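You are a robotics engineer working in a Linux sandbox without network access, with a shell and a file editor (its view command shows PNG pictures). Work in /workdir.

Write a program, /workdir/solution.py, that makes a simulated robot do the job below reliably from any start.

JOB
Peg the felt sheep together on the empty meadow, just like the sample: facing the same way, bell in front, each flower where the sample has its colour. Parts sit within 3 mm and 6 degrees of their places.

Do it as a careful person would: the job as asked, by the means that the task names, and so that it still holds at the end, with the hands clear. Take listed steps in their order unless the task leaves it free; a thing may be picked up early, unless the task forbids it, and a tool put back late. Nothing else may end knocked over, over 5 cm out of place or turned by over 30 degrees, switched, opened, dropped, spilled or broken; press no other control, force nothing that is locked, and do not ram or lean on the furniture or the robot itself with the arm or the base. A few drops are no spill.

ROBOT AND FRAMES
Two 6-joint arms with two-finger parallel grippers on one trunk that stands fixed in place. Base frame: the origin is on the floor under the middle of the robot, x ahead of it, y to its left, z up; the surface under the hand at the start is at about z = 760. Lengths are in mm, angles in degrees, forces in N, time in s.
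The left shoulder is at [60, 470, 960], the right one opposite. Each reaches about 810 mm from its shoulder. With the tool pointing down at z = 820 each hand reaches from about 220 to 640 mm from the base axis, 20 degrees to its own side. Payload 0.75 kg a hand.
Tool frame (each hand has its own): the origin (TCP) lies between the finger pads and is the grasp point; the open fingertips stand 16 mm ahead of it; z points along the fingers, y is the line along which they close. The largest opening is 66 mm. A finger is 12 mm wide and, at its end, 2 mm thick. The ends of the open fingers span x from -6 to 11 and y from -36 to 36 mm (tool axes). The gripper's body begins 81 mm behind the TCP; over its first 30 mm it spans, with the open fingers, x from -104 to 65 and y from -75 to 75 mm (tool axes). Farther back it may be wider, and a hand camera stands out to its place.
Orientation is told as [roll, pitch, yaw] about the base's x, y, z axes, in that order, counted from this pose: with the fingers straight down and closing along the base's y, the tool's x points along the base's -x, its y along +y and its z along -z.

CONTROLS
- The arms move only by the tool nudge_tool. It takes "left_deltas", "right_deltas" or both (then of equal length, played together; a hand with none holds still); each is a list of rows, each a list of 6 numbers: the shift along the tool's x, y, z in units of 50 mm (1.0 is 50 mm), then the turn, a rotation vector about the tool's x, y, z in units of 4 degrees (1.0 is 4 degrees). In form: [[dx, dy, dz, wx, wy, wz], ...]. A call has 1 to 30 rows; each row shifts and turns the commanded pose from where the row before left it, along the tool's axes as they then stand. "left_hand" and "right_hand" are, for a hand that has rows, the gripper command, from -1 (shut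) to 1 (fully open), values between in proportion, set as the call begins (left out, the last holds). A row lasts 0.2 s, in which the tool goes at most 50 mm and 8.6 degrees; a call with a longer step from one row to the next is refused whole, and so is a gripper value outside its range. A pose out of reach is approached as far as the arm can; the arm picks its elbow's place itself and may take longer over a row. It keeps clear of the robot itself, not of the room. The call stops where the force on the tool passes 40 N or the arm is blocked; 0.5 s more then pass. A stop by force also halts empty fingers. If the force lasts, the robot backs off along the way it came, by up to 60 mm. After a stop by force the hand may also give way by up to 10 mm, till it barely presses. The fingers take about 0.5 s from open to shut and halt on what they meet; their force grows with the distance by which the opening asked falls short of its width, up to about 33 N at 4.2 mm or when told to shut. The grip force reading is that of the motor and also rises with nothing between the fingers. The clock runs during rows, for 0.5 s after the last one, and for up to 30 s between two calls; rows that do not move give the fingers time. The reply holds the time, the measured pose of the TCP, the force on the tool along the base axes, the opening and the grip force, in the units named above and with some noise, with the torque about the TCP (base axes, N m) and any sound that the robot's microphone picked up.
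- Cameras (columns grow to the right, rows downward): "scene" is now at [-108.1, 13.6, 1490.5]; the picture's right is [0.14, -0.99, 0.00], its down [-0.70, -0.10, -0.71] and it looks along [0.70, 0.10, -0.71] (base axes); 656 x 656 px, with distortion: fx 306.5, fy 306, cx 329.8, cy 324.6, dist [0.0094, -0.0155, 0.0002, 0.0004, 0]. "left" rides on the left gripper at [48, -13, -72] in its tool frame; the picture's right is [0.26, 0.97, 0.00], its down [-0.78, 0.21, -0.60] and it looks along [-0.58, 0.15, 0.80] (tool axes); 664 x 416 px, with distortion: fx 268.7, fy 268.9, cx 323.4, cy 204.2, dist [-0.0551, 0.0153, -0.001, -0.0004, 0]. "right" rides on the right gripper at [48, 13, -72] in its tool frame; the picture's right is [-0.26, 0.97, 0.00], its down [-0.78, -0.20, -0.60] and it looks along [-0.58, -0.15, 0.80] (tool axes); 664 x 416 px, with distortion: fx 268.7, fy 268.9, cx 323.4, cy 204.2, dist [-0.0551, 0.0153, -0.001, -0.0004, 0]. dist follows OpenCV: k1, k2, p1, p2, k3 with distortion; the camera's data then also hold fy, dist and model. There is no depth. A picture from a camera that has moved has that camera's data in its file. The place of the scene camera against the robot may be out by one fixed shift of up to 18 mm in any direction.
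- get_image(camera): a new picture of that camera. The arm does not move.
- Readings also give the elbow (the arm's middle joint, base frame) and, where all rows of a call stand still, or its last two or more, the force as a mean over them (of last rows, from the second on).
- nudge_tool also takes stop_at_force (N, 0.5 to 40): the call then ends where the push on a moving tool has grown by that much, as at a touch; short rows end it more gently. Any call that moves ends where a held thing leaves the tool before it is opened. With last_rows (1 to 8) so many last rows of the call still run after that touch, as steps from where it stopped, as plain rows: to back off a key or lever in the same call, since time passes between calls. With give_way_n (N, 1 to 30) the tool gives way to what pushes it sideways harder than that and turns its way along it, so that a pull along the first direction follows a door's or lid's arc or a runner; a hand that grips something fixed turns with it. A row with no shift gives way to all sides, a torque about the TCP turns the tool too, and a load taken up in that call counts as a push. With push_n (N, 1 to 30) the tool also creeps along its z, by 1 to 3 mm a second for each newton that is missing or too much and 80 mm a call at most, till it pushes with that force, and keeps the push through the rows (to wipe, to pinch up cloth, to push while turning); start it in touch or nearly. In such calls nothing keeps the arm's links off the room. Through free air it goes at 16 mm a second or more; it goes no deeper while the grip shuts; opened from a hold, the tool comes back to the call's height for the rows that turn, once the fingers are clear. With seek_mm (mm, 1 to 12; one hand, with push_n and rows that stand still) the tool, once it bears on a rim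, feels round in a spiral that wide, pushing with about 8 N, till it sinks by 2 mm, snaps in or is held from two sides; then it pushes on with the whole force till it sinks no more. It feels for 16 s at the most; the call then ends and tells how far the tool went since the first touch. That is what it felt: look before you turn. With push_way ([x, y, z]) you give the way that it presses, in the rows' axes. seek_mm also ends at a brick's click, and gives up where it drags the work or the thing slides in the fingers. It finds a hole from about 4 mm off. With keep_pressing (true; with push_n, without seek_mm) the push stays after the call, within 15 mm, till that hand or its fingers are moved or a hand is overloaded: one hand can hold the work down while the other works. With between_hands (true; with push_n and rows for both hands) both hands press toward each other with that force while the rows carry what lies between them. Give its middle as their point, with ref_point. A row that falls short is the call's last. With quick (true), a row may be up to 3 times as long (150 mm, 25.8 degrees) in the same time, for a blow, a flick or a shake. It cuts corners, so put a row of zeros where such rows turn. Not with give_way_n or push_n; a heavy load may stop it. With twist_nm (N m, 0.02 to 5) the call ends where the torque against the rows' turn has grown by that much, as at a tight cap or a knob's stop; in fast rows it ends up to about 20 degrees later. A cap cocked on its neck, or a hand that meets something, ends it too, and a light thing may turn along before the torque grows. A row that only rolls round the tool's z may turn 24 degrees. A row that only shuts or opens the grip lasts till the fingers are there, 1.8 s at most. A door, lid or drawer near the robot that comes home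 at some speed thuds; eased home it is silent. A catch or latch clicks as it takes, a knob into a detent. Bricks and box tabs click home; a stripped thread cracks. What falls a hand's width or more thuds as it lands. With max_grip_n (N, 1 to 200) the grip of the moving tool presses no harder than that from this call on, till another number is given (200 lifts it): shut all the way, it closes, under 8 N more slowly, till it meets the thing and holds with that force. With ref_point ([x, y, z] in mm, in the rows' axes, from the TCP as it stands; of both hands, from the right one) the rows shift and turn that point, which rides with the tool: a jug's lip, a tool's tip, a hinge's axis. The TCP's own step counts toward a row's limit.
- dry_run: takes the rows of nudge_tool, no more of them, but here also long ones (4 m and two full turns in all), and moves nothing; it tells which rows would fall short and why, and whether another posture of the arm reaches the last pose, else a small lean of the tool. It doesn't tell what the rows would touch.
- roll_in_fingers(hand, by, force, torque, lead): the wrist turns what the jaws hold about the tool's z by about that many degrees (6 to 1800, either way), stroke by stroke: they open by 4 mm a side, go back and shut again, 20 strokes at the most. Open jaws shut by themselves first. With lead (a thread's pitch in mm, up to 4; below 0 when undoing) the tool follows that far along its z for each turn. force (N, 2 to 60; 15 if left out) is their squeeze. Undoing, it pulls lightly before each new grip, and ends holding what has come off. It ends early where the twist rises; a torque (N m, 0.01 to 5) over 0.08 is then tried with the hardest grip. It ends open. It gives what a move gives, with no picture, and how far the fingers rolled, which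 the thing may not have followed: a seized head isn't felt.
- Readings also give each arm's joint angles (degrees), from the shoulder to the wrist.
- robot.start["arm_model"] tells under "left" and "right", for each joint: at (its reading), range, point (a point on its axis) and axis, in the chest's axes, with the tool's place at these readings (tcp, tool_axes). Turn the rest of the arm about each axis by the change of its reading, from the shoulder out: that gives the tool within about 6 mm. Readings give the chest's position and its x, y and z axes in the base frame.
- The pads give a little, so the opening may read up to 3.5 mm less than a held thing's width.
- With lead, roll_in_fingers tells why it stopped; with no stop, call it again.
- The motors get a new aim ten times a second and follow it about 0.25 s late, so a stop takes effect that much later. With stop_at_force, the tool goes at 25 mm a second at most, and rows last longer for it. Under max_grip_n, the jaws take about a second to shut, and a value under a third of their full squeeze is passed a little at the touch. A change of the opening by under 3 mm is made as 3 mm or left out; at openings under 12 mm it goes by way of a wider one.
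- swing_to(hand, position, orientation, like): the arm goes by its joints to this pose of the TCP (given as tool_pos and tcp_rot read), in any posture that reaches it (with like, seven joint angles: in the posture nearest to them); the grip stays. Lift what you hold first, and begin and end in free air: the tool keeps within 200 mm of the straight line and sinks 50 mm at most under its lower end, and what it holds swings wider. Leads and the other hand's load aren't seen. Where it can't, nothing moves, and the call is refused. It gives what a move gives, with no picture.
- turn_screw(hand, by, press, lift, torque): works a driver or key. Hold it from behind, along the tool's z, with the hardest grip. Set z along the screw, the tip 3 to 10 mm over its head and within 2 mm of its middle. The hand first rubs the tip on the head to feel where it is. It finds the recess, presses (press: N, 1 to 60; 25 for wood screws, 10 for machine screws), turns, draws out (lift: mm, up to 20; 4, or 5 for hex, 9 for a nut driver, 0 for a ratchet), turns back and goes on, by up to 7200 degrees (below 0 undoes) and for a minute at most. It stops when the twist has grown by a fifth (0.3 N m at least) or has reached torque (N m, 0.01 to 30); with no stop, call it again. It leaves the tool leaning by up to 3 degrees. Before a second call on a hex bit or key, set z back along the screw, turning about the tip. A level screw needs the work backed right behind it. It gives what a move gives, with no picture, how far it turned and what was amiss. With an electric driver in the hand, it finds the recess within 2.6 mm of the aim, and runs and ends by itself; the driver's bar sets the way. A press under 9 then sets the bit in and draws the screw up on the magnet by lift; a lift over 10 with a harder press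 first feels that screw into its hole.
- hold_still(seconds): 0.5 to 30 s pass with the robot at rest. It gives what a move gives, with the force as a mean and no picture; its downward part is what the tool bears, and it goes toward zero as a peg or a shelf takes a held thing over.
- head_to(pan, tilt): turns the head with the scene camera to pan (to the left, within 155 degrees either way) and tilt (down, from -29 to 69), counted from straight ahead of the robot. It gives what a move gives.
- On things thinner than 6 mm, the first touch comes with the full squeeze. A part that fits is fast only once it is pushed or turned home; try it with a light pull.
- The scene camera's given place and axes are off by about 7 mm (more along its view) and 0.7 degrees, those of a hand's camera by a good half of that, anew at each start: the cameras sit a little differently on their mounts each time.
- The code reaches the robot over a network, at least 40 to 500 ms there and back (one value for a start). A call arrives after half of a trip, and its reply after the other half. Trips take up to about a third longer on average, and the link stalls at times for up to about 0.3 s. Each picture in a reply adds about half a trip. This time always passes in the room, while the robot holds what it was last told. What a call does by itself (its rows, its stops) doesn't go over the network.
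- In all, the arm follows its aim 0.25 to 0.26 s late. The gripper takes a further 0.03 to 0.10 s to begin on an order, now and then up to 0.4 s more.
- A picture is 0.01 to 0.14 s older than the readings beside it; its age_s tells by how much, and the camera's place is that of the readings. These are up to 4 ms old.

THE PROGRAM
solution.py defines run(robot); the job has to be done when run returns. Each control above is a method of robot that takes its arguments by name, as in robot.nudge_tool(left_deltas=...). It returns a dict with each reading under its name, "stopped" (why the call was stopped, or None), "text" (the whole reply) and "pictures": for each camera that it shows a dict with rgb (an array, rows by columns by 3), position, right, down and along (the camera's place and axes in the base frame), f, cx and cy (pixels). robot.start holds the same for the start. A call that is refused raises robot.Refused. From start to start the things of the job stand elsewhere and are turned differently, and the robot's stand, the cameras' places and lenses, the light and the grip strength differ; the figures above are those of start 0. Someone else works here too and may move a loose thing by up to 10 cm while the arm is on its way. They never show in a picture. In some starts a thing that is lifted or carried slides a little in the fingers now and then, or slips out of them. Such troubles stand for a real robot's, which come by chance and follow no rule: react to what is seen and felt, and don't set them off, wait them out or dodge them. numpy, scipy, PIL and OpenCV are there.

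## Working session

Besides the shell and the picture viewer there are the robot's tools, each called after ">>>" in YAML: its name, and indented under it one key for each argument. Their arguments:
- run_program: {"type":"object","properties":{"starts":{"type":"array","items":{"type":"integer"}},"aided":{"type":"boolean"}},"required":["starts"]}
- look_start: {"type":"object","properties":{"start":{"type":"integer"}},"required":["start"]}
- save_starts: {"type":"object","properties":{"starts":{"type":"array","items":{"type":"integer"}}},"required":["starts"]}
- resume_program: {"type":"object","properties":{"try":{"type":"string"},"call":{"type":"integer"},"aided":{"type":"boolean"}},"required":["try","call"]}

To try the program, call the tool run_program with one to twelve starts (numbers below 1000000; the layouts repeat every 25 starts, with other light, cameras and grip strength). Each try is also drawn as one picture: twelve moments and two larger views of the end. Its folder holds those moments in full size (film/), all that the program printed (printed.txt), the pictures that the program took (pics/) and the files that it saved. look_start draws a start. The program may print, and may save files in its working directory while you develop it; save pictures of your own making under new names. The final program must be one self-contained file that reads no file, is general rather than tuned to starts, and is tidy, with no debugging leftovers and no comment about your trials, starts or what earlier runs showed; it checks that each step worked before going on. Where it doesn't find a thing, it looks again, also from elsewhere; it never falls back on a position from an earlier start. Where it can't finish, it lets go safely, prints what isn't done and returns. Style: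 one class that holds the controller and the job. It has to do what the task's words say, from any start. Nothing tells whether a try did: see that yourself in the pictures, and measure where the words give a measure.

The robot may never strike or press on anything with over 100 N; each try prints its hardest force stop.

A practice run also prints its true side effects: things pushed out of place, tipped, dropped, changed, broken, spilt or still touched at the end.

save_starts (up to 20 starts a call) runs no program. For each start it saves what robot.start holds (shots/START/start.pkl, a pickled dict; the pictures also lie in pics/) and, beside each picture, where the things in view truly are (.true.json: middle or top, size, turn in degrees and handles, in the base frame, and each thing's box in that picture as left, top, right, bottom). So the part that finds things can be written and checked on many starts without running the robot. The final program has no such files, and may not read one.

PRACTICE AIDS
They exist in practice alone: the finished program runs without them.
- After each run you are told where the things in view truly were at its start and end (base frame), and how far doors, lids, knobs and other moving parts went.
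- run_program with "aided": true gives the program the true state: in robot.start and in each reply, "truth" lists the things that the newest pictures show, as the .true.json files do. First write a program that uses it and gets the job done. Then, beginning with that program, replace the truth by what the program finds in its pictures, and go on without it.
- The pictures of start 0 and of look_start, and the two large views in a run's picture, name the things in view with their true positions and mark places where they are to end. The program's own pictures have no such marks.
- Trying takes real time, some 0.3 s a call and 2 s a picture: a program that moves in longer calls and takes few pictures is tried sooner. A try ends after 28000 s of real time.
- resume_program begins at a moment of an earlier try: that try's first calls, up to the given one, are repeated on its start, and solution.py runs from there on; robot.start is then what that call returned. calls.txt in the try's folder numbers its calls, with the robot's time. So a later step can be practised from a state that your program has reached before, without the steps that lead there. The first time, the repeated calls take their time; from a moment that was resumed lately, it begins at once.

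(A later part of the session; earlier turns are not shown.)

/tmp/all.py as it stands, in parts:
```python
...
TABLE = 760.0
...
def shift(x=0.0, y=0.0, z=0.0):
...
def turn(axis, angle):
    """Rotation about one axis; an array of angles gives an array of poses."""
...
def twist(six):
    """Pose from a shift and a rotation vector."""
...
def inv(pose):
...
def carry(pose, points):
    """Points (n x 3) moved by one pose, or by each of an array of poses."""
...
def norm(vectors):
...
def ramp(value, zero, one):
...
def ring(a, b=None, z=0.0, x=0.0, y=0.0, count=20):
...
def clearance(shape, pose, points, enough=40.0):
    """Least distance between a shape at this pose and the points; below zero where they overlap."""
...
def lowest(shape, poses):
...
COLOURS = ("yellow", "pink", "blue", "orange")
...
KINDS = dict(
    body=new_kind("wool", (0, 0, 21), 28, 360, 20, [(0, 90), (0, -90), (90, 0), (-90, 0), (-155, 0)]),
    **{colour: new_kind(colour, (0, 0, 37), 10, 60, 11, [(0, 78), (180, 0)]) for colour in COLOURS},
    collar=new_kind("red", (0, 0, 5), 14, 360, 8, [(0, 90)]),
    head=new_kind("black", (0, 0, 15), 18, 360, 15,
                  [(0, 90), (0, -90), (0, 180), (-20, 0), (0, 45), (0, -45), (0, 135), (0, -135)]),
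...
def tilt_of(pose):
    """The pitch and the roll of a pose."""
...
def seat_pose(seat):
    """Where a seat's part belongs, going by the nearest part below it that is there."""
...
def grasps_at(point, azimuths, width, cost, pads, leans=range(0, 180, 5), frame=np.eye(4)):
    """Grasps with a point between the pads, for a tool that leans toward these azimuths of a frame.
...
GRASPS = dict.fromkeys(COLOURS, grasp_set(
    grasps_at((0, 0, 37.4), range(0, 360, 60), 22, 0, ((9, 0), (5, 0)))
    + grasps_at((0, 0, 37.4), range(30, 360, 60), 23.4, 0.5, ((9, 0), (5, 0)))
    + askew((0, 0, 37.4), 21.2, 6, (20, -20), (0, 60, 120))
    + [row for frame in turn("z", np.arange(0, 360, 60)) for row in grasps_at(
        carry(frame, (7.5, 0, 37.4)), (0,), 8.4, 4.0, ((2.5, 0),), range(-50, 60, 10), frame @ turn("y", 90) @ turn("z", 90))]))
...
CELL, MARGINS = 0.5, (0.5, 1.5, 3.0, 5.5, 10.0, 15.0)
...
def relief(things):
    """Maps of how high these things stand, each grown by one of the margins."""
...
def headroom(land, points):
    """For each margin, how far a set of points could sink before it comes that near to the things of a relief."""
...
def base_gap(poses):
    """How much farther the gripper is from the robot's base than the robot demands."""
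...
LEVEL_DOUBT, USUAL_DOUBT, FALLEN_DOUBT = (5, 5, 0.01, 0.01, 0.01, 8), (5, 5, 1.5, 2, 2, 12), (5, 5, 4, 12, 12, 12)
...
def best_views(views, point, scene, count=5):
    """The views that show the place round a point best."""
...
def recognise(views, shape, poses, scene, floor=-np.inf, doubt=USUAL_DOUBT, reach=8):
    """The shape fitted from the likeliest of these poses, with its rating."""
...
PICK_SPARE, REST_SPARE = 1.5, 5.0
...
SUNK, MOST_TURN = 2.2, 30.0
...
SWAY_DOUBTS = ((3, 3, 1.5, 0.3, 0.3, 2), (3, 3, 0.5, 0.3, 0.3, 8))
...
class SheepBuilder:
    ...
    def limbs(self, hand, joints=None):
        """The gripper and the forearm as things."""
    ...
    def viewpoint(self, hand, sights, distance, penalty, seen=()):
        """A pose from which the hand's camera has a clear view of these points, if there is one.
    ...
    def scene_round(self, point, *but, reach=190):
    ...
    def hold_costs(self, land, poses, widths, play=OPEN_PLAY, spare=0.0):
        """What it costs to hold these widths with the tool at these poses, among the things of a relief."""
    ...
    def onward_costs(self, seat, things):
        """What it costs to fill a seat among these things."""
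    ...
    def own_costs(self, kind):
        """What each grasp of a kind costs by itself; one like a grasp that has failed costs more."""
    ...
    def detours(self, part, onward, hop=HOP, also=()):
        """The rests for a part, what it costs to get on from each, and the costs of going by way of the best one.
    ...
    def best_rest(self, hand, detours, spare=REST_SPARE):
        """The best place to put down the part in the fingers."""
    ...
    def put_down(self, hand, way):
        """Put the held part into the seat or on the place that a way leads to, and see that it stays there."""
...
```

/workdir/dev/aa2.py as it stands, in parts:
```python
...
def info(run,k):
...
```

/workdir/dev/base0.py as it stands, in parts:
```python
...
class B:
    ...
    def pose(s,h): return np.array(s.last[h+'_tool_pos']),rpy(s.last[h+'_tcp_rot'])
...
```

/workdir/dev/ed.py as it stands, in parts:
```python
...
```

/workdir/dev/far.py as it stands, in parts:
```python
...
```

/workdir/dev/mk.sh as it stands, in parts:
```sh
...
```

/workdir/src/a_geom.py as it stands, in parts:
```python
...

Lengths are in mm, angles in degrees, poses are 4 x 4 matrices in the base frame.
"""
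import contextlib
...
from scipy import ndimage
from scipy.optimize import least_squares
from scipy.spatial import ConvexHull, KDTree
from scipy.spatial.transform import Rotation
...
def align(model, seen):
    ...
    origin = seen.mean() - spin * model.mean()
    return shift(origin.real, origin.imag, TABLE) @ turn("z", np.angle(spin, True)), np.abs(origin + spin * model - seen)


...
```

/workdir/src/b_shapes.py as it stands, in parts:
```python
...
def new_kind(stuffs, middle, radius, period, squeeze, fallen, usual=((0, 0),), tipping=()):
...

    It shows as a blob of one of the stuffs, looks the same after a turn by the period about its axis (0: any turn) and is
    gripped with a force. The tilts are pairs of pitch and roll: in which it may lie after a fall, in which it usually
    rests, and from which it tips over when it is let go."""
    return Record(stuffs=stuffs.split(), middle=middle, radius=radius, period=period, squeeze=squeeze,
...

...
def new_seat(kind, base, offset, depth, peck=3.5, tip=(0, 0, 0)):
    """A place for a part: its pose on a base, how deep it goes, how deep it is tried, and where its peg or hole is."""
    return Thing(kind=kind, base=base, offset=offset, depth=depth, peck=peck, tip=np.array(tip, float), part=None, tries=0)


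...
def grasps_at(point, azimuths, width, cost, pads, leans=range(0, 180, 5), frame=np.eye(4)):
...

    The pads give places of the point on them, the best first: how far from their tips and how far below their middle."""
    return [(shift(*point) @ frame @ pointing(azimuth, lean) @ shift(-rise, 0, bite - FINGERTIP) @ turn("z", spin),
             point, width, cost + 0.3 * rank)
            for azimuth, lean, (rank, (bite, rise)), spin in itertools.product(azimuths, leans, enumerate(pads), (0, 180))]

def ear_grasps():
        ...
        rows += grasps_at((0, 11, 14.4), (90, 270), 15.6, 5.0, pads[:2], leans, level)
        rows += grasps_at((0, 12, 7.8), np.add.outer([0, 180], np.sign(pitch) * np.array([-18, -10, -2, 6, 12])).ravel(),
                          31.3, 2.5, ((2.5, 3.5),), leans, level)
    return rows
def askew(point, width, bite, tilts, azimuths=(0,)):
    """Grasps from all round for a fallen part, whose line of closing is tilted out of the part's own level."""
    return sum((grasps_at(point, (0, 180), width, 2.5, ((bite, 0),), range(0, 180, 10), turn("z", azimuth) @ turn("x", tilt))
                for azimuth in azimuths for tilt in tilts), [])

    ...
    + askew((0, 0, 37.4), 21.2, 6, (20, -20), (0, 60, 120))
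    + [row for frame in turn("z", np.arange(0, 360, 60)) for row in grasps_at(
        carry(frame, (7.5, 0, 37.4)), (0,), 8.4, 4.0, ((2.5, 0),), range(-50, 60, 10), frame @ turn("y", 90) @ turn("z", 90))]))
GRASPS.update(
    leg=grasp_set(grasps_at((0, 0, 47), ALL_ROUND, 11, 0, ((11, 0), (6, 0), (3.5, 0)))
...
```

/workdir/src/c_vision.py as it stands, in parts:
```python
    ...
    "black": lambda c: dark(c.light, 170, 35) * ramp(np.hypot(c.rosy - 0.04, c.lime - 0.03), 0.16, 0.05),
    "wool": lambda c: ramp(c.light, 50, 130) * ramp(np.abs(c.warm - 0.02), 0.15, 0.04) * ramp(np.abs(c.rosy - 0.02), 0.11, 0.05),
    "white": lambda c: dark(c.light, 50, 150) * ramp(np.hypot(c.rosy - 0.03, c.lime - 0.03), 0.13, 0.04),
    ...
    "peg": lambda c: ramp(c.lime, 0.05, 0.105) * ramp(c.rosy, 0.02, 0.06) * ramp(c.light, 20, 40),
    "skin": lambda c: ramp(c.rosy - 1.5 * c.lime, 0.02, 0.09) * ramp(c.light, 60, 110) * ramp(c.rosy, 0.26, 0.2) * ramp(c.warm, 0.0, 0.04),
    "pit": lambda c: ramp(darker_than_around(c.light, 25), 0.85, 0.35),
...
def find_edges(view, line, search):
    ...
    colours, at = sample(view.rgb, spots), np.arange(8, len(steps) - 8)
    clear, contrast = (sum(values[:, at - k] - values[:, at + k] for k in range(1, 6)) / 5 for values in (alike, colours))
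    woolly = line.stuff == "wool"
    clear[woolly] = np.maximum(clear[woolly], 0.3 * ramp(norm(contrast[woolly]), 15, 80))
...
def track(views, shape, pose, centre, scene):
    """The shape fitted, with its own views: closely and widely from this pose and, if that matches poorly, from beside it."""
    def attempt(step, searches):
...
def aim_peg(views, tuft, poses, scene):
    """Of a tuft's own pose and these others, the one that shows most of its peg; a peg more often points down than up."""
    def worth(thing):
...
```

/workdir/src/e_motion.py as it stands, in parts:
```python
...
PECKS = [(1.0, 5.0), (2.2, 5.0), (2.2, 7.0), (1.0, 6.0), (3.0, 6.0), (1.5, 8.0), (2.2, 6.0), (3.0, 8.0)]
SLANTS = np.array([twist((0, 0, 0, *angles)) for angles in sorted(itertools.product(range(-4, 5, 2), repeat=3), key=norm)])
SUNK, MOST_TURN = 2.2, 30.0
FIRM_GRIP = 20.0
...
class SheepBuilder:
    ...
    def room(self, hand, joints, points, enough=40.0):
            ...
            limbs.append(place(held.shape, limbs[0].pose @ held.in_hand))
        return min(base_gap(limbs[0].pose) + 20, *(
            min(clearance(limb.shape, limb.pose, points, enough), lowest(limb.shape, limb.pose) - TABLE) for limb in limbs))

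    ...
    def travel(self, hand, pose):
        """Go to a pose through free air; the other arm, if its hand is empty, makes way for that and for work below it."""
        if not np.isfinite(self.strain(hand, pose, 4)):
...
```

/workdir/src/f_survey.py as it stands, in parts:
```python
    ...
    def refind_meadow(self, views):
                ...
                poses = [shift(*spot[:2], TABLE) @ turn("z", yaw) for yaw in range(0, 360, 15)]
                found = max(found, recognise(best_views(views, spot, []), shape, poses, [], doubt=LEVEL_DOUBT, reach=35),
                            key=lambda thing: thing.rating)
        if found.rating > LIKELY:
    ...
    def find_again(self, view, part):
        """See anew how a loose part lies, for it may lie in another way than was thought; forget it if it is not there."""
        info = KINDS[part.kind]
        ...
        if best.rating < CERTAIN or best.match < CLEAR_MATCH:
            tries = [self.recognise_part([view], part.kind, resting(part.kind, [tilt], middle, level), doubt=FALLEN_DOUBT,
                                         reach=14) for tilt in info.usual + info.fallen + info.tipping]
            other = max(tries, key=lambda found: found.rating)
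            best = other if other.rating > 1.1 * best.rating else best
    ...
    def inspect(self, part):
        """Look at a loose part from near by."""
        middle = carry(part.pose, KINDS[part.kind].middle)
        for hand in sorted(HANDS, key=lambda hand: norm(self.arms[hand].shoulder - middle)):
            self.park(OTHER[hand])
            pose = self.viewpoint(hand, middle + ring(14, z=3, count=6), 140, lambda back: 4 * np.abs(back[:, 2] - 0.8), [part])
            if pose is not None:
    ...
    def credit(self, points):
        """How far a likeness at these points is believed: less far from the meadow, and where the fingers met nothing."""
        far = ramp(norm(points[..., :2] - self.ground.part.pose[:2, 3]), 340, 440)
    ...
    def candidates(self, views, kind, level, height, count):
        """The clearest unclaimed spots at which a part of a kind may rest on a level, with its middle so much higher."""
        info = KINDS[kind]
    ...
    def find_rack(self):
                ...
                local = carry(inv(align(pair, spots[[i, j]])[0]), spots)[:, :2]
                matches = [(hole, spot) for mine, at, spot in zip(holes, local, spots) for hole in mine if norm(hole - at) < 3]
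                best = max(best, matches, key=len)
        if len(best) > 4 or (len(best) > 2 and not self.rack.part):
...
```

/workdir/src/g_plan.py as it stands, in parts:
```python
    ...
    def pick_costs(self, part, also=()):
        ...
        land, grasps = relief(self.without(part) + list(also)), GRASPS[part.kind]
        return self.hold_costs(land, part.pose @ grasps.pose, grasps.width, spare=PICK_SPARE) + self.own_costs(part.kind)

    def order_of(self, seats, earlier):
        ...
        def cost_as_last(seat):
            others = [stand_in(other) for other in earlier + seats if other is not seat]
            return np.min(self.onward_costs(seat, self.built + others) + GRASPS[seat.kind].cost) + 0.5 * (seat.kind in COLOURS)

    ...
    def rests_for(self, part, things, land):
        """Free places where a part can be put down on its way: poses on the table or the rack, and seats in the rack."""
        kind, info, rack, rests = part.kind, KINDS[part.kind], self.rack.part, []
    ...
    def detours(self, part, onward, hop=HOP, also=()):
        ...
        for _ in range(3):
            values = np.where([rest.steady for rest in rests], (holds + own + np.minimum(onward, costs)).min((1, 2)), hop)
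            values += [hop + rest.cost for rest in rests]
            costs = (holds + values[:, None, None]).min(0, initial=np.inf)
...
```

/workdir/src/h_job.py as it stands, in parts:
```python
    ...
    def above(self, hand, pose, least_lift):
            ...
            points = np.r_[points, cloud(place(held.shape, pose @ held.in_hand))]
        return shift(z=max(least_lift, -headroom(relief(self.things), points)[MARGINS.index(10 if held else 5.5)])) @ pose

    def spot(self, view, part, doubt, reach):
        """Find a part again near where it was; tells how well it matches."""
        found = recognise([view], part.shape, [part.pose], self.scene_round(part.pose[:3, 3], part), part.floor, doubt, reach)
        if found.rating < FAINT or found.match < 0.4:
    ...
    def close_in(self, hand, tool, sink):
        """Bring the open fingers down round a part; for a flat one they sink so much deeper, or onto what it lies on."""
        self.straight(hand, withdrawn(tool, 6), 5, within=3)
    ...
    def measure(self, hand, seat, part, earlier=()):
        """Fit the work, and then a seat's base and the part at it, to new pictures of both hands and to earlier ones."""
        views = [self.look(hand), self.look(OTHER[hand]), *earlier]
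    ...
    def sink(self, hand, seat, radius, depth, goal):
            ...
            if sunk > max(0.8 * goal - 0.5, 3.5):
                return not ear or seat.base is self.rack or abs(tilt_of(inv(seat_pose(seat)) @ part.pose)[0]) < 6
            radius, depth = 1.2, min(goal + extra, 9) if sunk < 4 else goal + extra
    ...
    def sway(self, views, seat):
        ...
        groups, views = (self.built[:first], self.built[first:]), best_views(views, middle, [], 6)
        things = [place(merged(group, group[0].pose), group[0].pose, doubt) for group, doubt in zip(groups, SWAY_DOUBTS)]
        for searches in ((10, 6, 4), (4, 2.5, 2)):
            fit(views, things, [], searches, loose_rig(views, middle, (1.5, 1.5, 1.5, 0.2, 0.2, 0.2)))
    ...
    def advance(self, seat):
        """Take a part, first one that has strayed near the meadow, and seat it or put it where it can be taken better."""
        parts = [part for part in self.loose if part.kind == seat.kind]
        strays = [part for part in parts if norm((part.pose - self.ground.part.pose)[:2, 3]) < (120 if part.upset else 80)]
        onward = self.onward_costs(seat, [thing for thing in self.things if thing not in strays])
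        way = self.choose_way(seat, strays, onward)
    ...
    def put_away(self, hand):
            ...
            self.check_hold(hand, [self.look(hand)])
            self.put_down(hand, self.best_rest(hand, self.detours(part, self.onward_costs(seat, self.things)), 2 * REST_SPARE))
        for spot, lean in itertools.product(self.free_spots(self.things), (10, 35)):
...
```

```bash
cd /workdir; python3 - <<'E'
exec(open('dev/ed.py').read())
sub(A,'from scipy.optimize import least_squares\n','')
sub(A,'''Lengths are in mm, angles in degrees, poses are 4 x 4 matrices in the base frame.
''','''The robot calibrates its arms and cameras on the meadow, reads the sample and finds the parts by fitting their shapes
to its pictures. It then fills one seat after another: legs and flowers, body, tail, collar, head, ears and topknot.
One hand carries a part while the other hand's camera watches it go in. After any trouble it looks at everything anew.

Lengths are in mm, angles in degrees, poses are 4 x 4 matrices in the base frame.
''')
sub(A,'''    return shift(origin.real, origin.imag, TABLE) @ turn("z", np.angle(spin, True)), np.abs(origin + spin * model - seen)''',
'''    pose = shift(origin.real, origin.imag, TABLE) @ turn("z", np.angle(spin, True))
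    return pose, np.abs(origin + spin * model - seen)''')
sub(B,'''    It shows as a blob of one of the stuffs, looks the same after a turn by the period about its axis (0: any turn) and is
    gripped with a force. The tilts are pairs of pitch and roll: in which it may lie after a fall, in which it usually
    rests, and from which it tips over when it is let go."""''','''    It shows as a blob of one of the stuffs, looks the same after a turn by the period about its axis (0: any turn) and
    is gripped with a force. The tilts are pairs of pitch and roll: in which it may lie after a fall, in which it
    usually rests, and from which it tips over when it is let go."""''')
sub(B,'''peck=peck, tip=np.array(tip, float), part=None, tries=0)''','''peck=peck, tip=np.array(tip, float),
                 part=None, tries=0)''')
sub(B,'''    The pads give places of the point on them, the best first: how far from their tips and how far below their middle."""''',
'''    The pads give places of the point on them, the best first: how far from their tips and below their middle."""''')
sub(B,'''point, width, cost + 0.3 * rank)
            for azimuth, lean, (rank, (bite, rise)), spin in itertools.product(azimuths, leans, enumerate(pads), (0, 180))]''','''point, width, cost + 0.3 * rank)
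            for azimuth in azimuths for lean in leans for rank, (bite, rise) in enumerate(pads) for spin in (0, 180)]''')
sub(B,'''        rows += grasps_at((0, 12, 7.8), np.add.outer([0, 180], np.sign(pitch) * np.array([-18, -10, -2, 6, 12])).ravel(),
                          31.3, 2.5, ((2.5, 3.5),), leans, level)''','''        azimuths = np.add.outer([0, 180], np.sign(pitch) * np.array([-18, -10, -2, 6, 12])).ravel()
        rows += grasps_at((0, 12, 7.8), azimuths, 31.3, 2.5, ((2.5, 3.5),), leans, level)''')
sub(B,'''    return sum((grasps_at(point, (0, 180), width, 2.5, ((bite, 0),), range(0, 180, 10), turn("z", azimuth) @ turn("x", tilt))
                for azimuth in azimuths for tilt in tilts), [])''','''    frames = [turn("z", azimuth) @ turn("x", tilt) for azimuth in azimuths for tilt in tilts]
    return sum((grasps_at(point, (0, 180), width, 2.5, ((bite, 0),), range(0, 180, 10), frame) for frame in frames), [])''')
sub(B,'''    + [row for frame in turn("z", np.arange(0, 360, 60)) for row in grasps_at(
        carry(frame, (7.5, 0, 37.4)), (0,), 8.4, 4.0, ((2.5, 0),), range(-50, 60, 10), frame @ turn("y", 90) @ turn("z", 90))]))''',
'''    + [row for frame in turn("z", np.arange(0, 360, 60))
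       for row in grasps_at(carry(frame, (7.5, 0, 37.4)), (0,), 8.4, 4.0, ((2.5, 0),), range(-50, 60, 10),
                            frame @ turn("y", 90) @ turn("z", 90))]))''')
sub(C,'''    "wool": lambda c: ramp(c.light, 50, 130) * ramp(np.abs(c.warm - 0.02), 0.15, 0.04) * ramp(np.abs(c.rosy - 0.02), 0.11, 0.05),''',
'''    "wool": lambda c: (ramp(c.light, 50, 130) * ramp(np.abs(c.warm - 0.02), 0.15, 0.04)
                       * ramp(np.abs(c.rosy - 0.02), 0.11, 0.05)),''')
sub(C,'''    "skin": lambda c: ramp(c.rosy - 1.5 * c.lime, 0.02, 0.09) * ramp(c.light, 60, 110) * ramp(c.rosy, 0.26, 0.2) * ramp(c.warm, 0.0, 0.04),''',
'''    "skin": lambda c: (ramp(c.rosy - 1.5 * c.lime, 0.02, 0.09) * ramp(c.light, 60, 110) * ramp(c.rosy, 0.26, 0.2)
                       * ramp(c.warm, 0.0, 0.04)),''')
sub(C,'''for k in range(1, 6)) / 5 for values in (alike, colours))''','''for k in range(1, 6)) / 5
                       for values in (alike, colours))''')
sub(C,'''"""The shape fitted, with its own views: closely and widely from this pose and, if that matches poorly, from beside it."""''',
'''"""The shape fitted, with its own views: from this pose and, if that matches poorly, from beside it."""''')
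sub(C,'''"""Of a tuft's own pose and these others, the one that shows most of its peg; a peg more often points down than up."""''',
'''"""Of a tuft's own pose and these others, the one that shows most of its peg; a peg is likelier to point down."""''')
sub(E,'''SLANTS = np.array([twist((0, 0, 0, *angles)) for angles in sorted(''','''SLANTS = np.array([twist((0, 0, 0, *angles))
                   for angles in sorted(''')
sub(E,'''        return min(base_gap(limbs[0].pose) + 20, *(
            min(clearance(limb.shape, limb.pose, points, enough), lowest(limb.shape, limb.pose) - TABLE) for limb in limbs))''',
'''        return min(base_gap(limbs[0].pose) + 20, *(lowest(limb.shape, limb.pose) - TABLE for limb in limbs),
                   *(clearance(limb.shape, limb.pose, points, enough) for limb in limbs))''')
sub(E,'''"""Go to a pose through free air; the other arm, if its hand is empty, makes way for that and for work below it."""''',
'''"""Go to a pose through free air; the other arm, if its hand is empty, makes way."""''')
sub(F,'''                found = max(found, recognise(best_views(views, spot, []), shape, poses, [], doubt=LEVEL_DOUBT, reach=35),
                            key=lambda thing: thing.rating)''','''                other = recognise(best_views(views, spot, []), shape, poses, [], doubt=LEVEL_DOUBT, reach=35)
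                found = max(found, other, key=lambda thing: thing.rating)''')
sub(F,'''"""See anew how a loose part lies, for it may lie in another way than was thought; forget it if it is not there."""''',
'''"""See anew in which way a loose part lies; forget it if it is not there."""''')
sub(F,'''middle, level), doubt=FALLEN_DOUBT,
                                         reach=14) for tilt in info.usual + info.fallen + info.tipping]''','''middle, level),
                                         doubt=FALLEN_DOUBT, reach=14)
                     for tilt in info.usual + info.fallen + info.tipping]''')
sub(F,'''        middle = carry(part.pose, KINDS[part.kind].middle)
        for hand in sorted(''','''        middle = carry(part.pose, KINDS[part.kind].middle)
        sights = middle + ring(14, z=3, count=6)
        for hand in sorted(''')
sub(F,'''self.viewpoint(hand, middle + ring(14, z=3, count=6), 140,''','''self.viewpoint(hand, sights, 140,''')
sub(F,'''"""How far a likeness at these points is believed: less far from the meadow, and where the fingers met nothing."""''',
'''"""How much a likeness at these points counts: less if far from the meadow or where the fingers met nothing."""''')
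sub(F,'''"""The clearest unclaimed spots at which a part of a kind may rest on a level, with its middle so much higher."""''',
'''"""The clearest unclaimed spots at which a part may rest on a level, with its middle so much higher."""''')
sub(F,'''zip(holes, local, spots) for hole in mine if''','''zip(holes, local, spots)
                           for hole in mine if''')
sub(G,'''        return self.hold_costs(land, part.pose @ grasps.pose, grasps.width, spare=PICK_SPARE) + self.own_costs(part.kind)''',
'''        holds = self.hold_costs(land, part.pose @ grasps.pose, grasps.width, spare=PICK_SPARE)
        return holds + self.own_costs(part.kind)''')
sub(G,'''            return np.min(self.onward_costs(seat, self.built + others) + GRASPS[seat.kind].cost) + 0.5 * (seat.kind in COLOURS)''',
'''            costs = self.onward_costs(seat, self.built + others) + GRASPS[seat.kind].cost
            return costs.min() + 0.5 * (seat.kind in COLOURS)''')
sub(G,'''"""Free places where a part can be put down on its way: poses on the table or the rack, and seats in the rack."""''',
'''"""Free places to put a part down on its way: poses on the table or the rack, and seats in the rack."""''')
sub(G,'''            values = np.where([rest.steady for rest in rests], (holds + own + np.minimum(onward, costs)).min((1, 2)), hop)
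            values += [hop + rest.cost for rest in rests]''','''            known = (holds + own + np.minimum(onward, costs)).min((1, 2))
            values = np.where([rest.steady for rest in rests], known, hop) + [hop + rest.cost for rest in rests]''')
sub(H,'''        return shift(z=max(least_lift, -headroom(relief(self.things), points)[MARGINS.index(10 if held else 5.5)])) @ pose''',
'''        room = headroom(relief(self.things), points)[MARGINS.index(10 if held else 5.5)]
        return shift(z=max(least_lift, -room)) @ pose''')
sub(H,'''        found = recognise([view], part.shape, [part.pose], self.scene_round(part.pose[:3, 3], part), part.floor, doubt, reach)''',
'''        scene = self.scene_round(part.pose[:3, 3], part)
        found = recognise([view], part.shape, [part.pose], scene, part.floor, doubt, reach)''')
sub(H,'''"""Bring the open fingers down round a part; for a flat one they sink so much deeper, or onto what it lies on."""''',
'''"""Bring the open fingers down round a part, and let them sink so much deeper or onto what it lies on."""''')
sub(H,'''"""Fit the work, and then a seat's base and the part at it, to new pictures of both hands and to earlier ones."""''',
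'''"""Fit the work, and then a seat's base and the part at it, to new pictures of both hands and earlier ones."""''')
sub(H,'''group[0].pose, doubt) for group, doubt in zip(groups, SWAY_DOUBTS)]''','''group[0].pose, doubt)
                  for group, doubt in zip(groups, SWAY_DOUBTS)]''')
sub(H,'''"""Take a part, first one that has strayed near the meadow, and seat it or put it where it can be taken better."""''',
'''"""Take a part, first one that has strayed near the meadow, and seat it or put it where it is better taken."""''')
sub(H,'''        strays = [part for part in parts if norm(''','''        strays = [part for part in parts
                  if norm(''')
sub(H,'''            self.put_down(hand, self.best_rest(hand, self.detours(part, self.onward_costs(seat, self.things)), 2 * REST_SPARE))''',
'''            detours = self.detours(part, self.onward_costs(seat, self.things))
            self.put_down(hand, self.best_rest(hand, detours, 2 * REST_SPARE))''')
sub(H,'''                return not ear or seat.base is self.rack or abs(tilt_of(inv(seat_pose(seat)) @ part.pose)[0]) < 6''',
'''                pitch = tilt_of(inv(seat_pose(seat)) @ part.pose)[0]
                return not ear or seat.base is self.rack or abs(pitch) < MOST_EAR_PITCH''')
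sub(E,"SUNK, MOST_TURN = 2.2, 30.0","SUNK, MOST_TURN, MOST_EAR_PITCH = 2.2, 30.0, 6.0")
E
awk 'length>120{print FILENAME":"FNR": "$0}' src/*.py; cat dev/dry.py | head -40; time python3 dev/far.py 033_start112 649 13; timeout 500 python3 dev/dry.py 14 0 2>&1 | tail -8
```

```text
import sys,pickle,json,os,numpy as np
DD=f'/tmp/dry/{int(sys.argv[1]):02d}_{sys.argv[2]}';os.makedirs(DD,exist_ok=True);os.chdir(DD)
exec(compile(open('/workdir/solution.py').read(),'/workdir/solution.py','exec'))
def kind_of(n): return n.split()[0] if 'flower' in n else 'meadow' if 'meadow' in n else n.split()[-1]
class Dry:
    Refused=RuntimeError
    def __init__(s,n):
        s.start=pickle.load(open(f'/workdir/shots/{n}/start.pkl','rb')); s.start['truth']=json.load(open(f'/workdir/shots/{n}/pics/000_scene.true.json'))['things']
        s.r=dict(s.start,stopped=None,text=''); s.p={h:read_pose(s.start,h) for h in HANDS}; s.n=0;s.k=0;s.rows=0;s.width=20
        s.arm={h:arm_geometry(s.start,h) for h in HANDS};s.q={h:inverse(s.arm[h],s.p[h]) for h in HANDS}
    def nudge_tool(s,**kw):
        s.n+=1;s.r['t']+=.5
        for h in HANDS:
            for row in kw.get(h+'_deltas',[]):
                d=np.array(row)*[50,50,50,4,4,4]; assert norm(d[:3])<=50 and norm(d[3:])<=8.6; s.p[h]=s.p[h]@twist(d);s.rows+=1;s.r['t']+=.2
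                c=inverse(s.arm[h],s.p[h])-JOINT_SAG;assert np.isfinite(c).all();s.q[h]=np.clip(s.q[h],c-JOINT_FRICTION,c+JOINT_FRICTION)
            P=forward(s.arm[h],s.q[h])[2];s.r[h+'_joint angles']=np.insert(s.q[h],2,0)
            if h+'_hand' in kw: s.r[h+'_gripper_width']=33*(1+kw[h+'_hand']) or s.width
            s.r[h+'_tool_pos']=P[:3,3]; s.r[h+'_tcp_rot']=Rotation.from_matrix((P@turn('y',180))[:3,:3]).as_euler('xyz',degrees=True)
        return dict(s.r)
    def head_to(s,**k): return dict(s.r)
    def get_image(s,camera): s.k+=1; p=dict(s.start['pictures'][camera]);p['rgb']=p['rgb']*0+128; return {'pictures':{camera:p}}
d=Dry(int(sys.argv[1]))
def begin(b):
    for h in HANDS: b.park(h)
    for t in d.start['truth']:
        kind=kind_of(t['name']);P=shift(t['centre'][0],t['centre'][1],760 if kind=='ear' else t['foot_top_z'][0])@turn('z',t['yaw'])
        if kind=='ear': P=P@turn('z',-6.6)@shift(0,-15.5,0.6)@turn('x',-28.4)@turn('y',-12.6);P=shift(z=760-lowest(EAR,P))@P
        if kind=='meadow': b.ground.part=place(MEADOW,P);continue
        th=place(SHAPES[kind],P,floor=776 if kind in RACKED else -np.inf);th.kind=kind;th.upset=False;b.loose.append(th)
    b.find_rack();b.stages=sheep_seats(b.ground,COLOURS,int(sys.argv[2]));b.seats=sum(b.stages,[]);b.table=[t.pose[:2,3] for t in b.things]
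SheepBuilder.begin=begin;SheepBuilder.take_stock=lambda b,v:None
LIKELY=-1
_fit=fit
def fit(views,things,others=(),searches=(2,),rig=None,focus=None):
    _fit(views,things,others,searches[-1:],rig,focus)
    for t in things: t.match=1
def rp(b,views,kind,poses,*a,**k): t=place(SHAPES[kind],poses[0]);t.kind=kind;t.rating=t.match=1;t.upset=bool(t.pose[2,2]<.7);return t
SheepBuilder.recognise_part=rp
hook('put_down',before=lambda b,h,r:setattr(b,'lastrest',r.rest))
[679. 109. 763. -89. -16. 154.] [ 60. -10.] True 4.300673276493973
19.859202044880863 36.69151711463928
calls 363 rows 4131 pics 210
rss MB 357.51171875
real	0m38.254s
user	0m35.300s
sys	0m3.141s
```

```bash
cd /workdir; bash dev/mk.sh dev/trace.py; timeout 500 python3 dev/dry.py 14 0 2>&1 | tail -3; grep -c DONE /tmp/dry/14_0/notes.txt; grep "TROUBLE\|Error\|finished\|not done" /tmp/dry/14_0/notes.txt | head; rm -rf /tmp/src_034; cp -r src /tmp/src_034
```

```text
calls 363 rows 4131 pics 210
rss MB 343.52734375
15
ValueError: negative dimensions are not allowed
ValueError: negative dimensions are not allowed
ValueError: negative dimensions are not allowed
ValueError: negative dimensions are not allowed
TROUBLE the arms cannot go on @ <module>
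the sheep is finished
```

```bash
cd /workdir; grep -B14 -m1 "ValueError" /tmp/dry/14_0/notes.txt | cut -c1-160; tail -22 dev/dry.py | cut -c1-200
```

```text
    return step()
  File "/workdir/solution.py", line 2225, in review
    self.swayed = seat.part and self.sway(views, seat) > MOST_SWAY
                                ~~~~~~~~~^^^^^^^^^^^^^
  File "/workdir/solution.py", line 2317, in new
    r=old(b,*a,**k)
  File "/workdir/solution.py", line 2136, in sway
    fit(views, things, [], searches, loose_rig(views, middle, (1.5, 1.5, 1.5, 0.2, 0.2, 0.2)))
                                     ~~~~~~~~~^^^^^^^^^^^^^^^^^^^^^^^^^^^^^^^^^^^^^^^^^^^^^^^
  File "/workdir/solution.py", line 926, in loose_rig
    return Record(doubt=np.tile(doubt, len(views) - 1), poses=lambda state: begin[:1] + [
                        ~~~~~~~^^^^^^^^^^^^^^^^^^^^^^^
    c = c.reshape(-1, n).repeat(nrep, 0)
ValueError: negative dimensions are not allowed
_fit=fit
def fit(views,things,others=(),searches=(2,),rig=None,focus=None):
    _fit(views,things,others,searches[-1:],rig,focus)
    for t in things: t.match=1
def rp(b,views,kind,poses,*a,**k): t=place(SHAPES[kind],poses[0]);t.kind=kind;t.rating=t.match=1;t.upset=bool(t.pose[2,2]<.7);return t
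SheepBuilder.recognise_part=rp
hook('put_down',before=lambda b,h,r:setattr(b,'lastrest',r.rest))
hook('pick',before=lambda b,w:setattr(d,'width',w.width))
def search(view,thing,poses,reach,scene=()): return [Record(pose=p,score=0) for p in poses]
def rate(*a): return .5
def peg_shown(*a): return 0
Logged.save=lambda s:None
keep=snap=lambda *a:None
SheepBuilder.overview=lambda *a:[]
_tr=SheepBuilder.travel
def travel(b,hand,pose):
    try: return _tr(b,hand,pose)
    except Trouble:
        r=b.robot;b.robot=None;b.__dict__.pop('lastview',None);open('/tmp/travel.pkl','wb').write(dumps((b,hand,pose)));b.robot=r;raise
SheepBuilder.travel=travel
run(d); _print('calls',d.n,'rows',d.rows,'pics',d.k)
import resource;_print('rss MB',resource.getrusage(resource.RUSAGE_SELF).ru_maxrss/1024)
```

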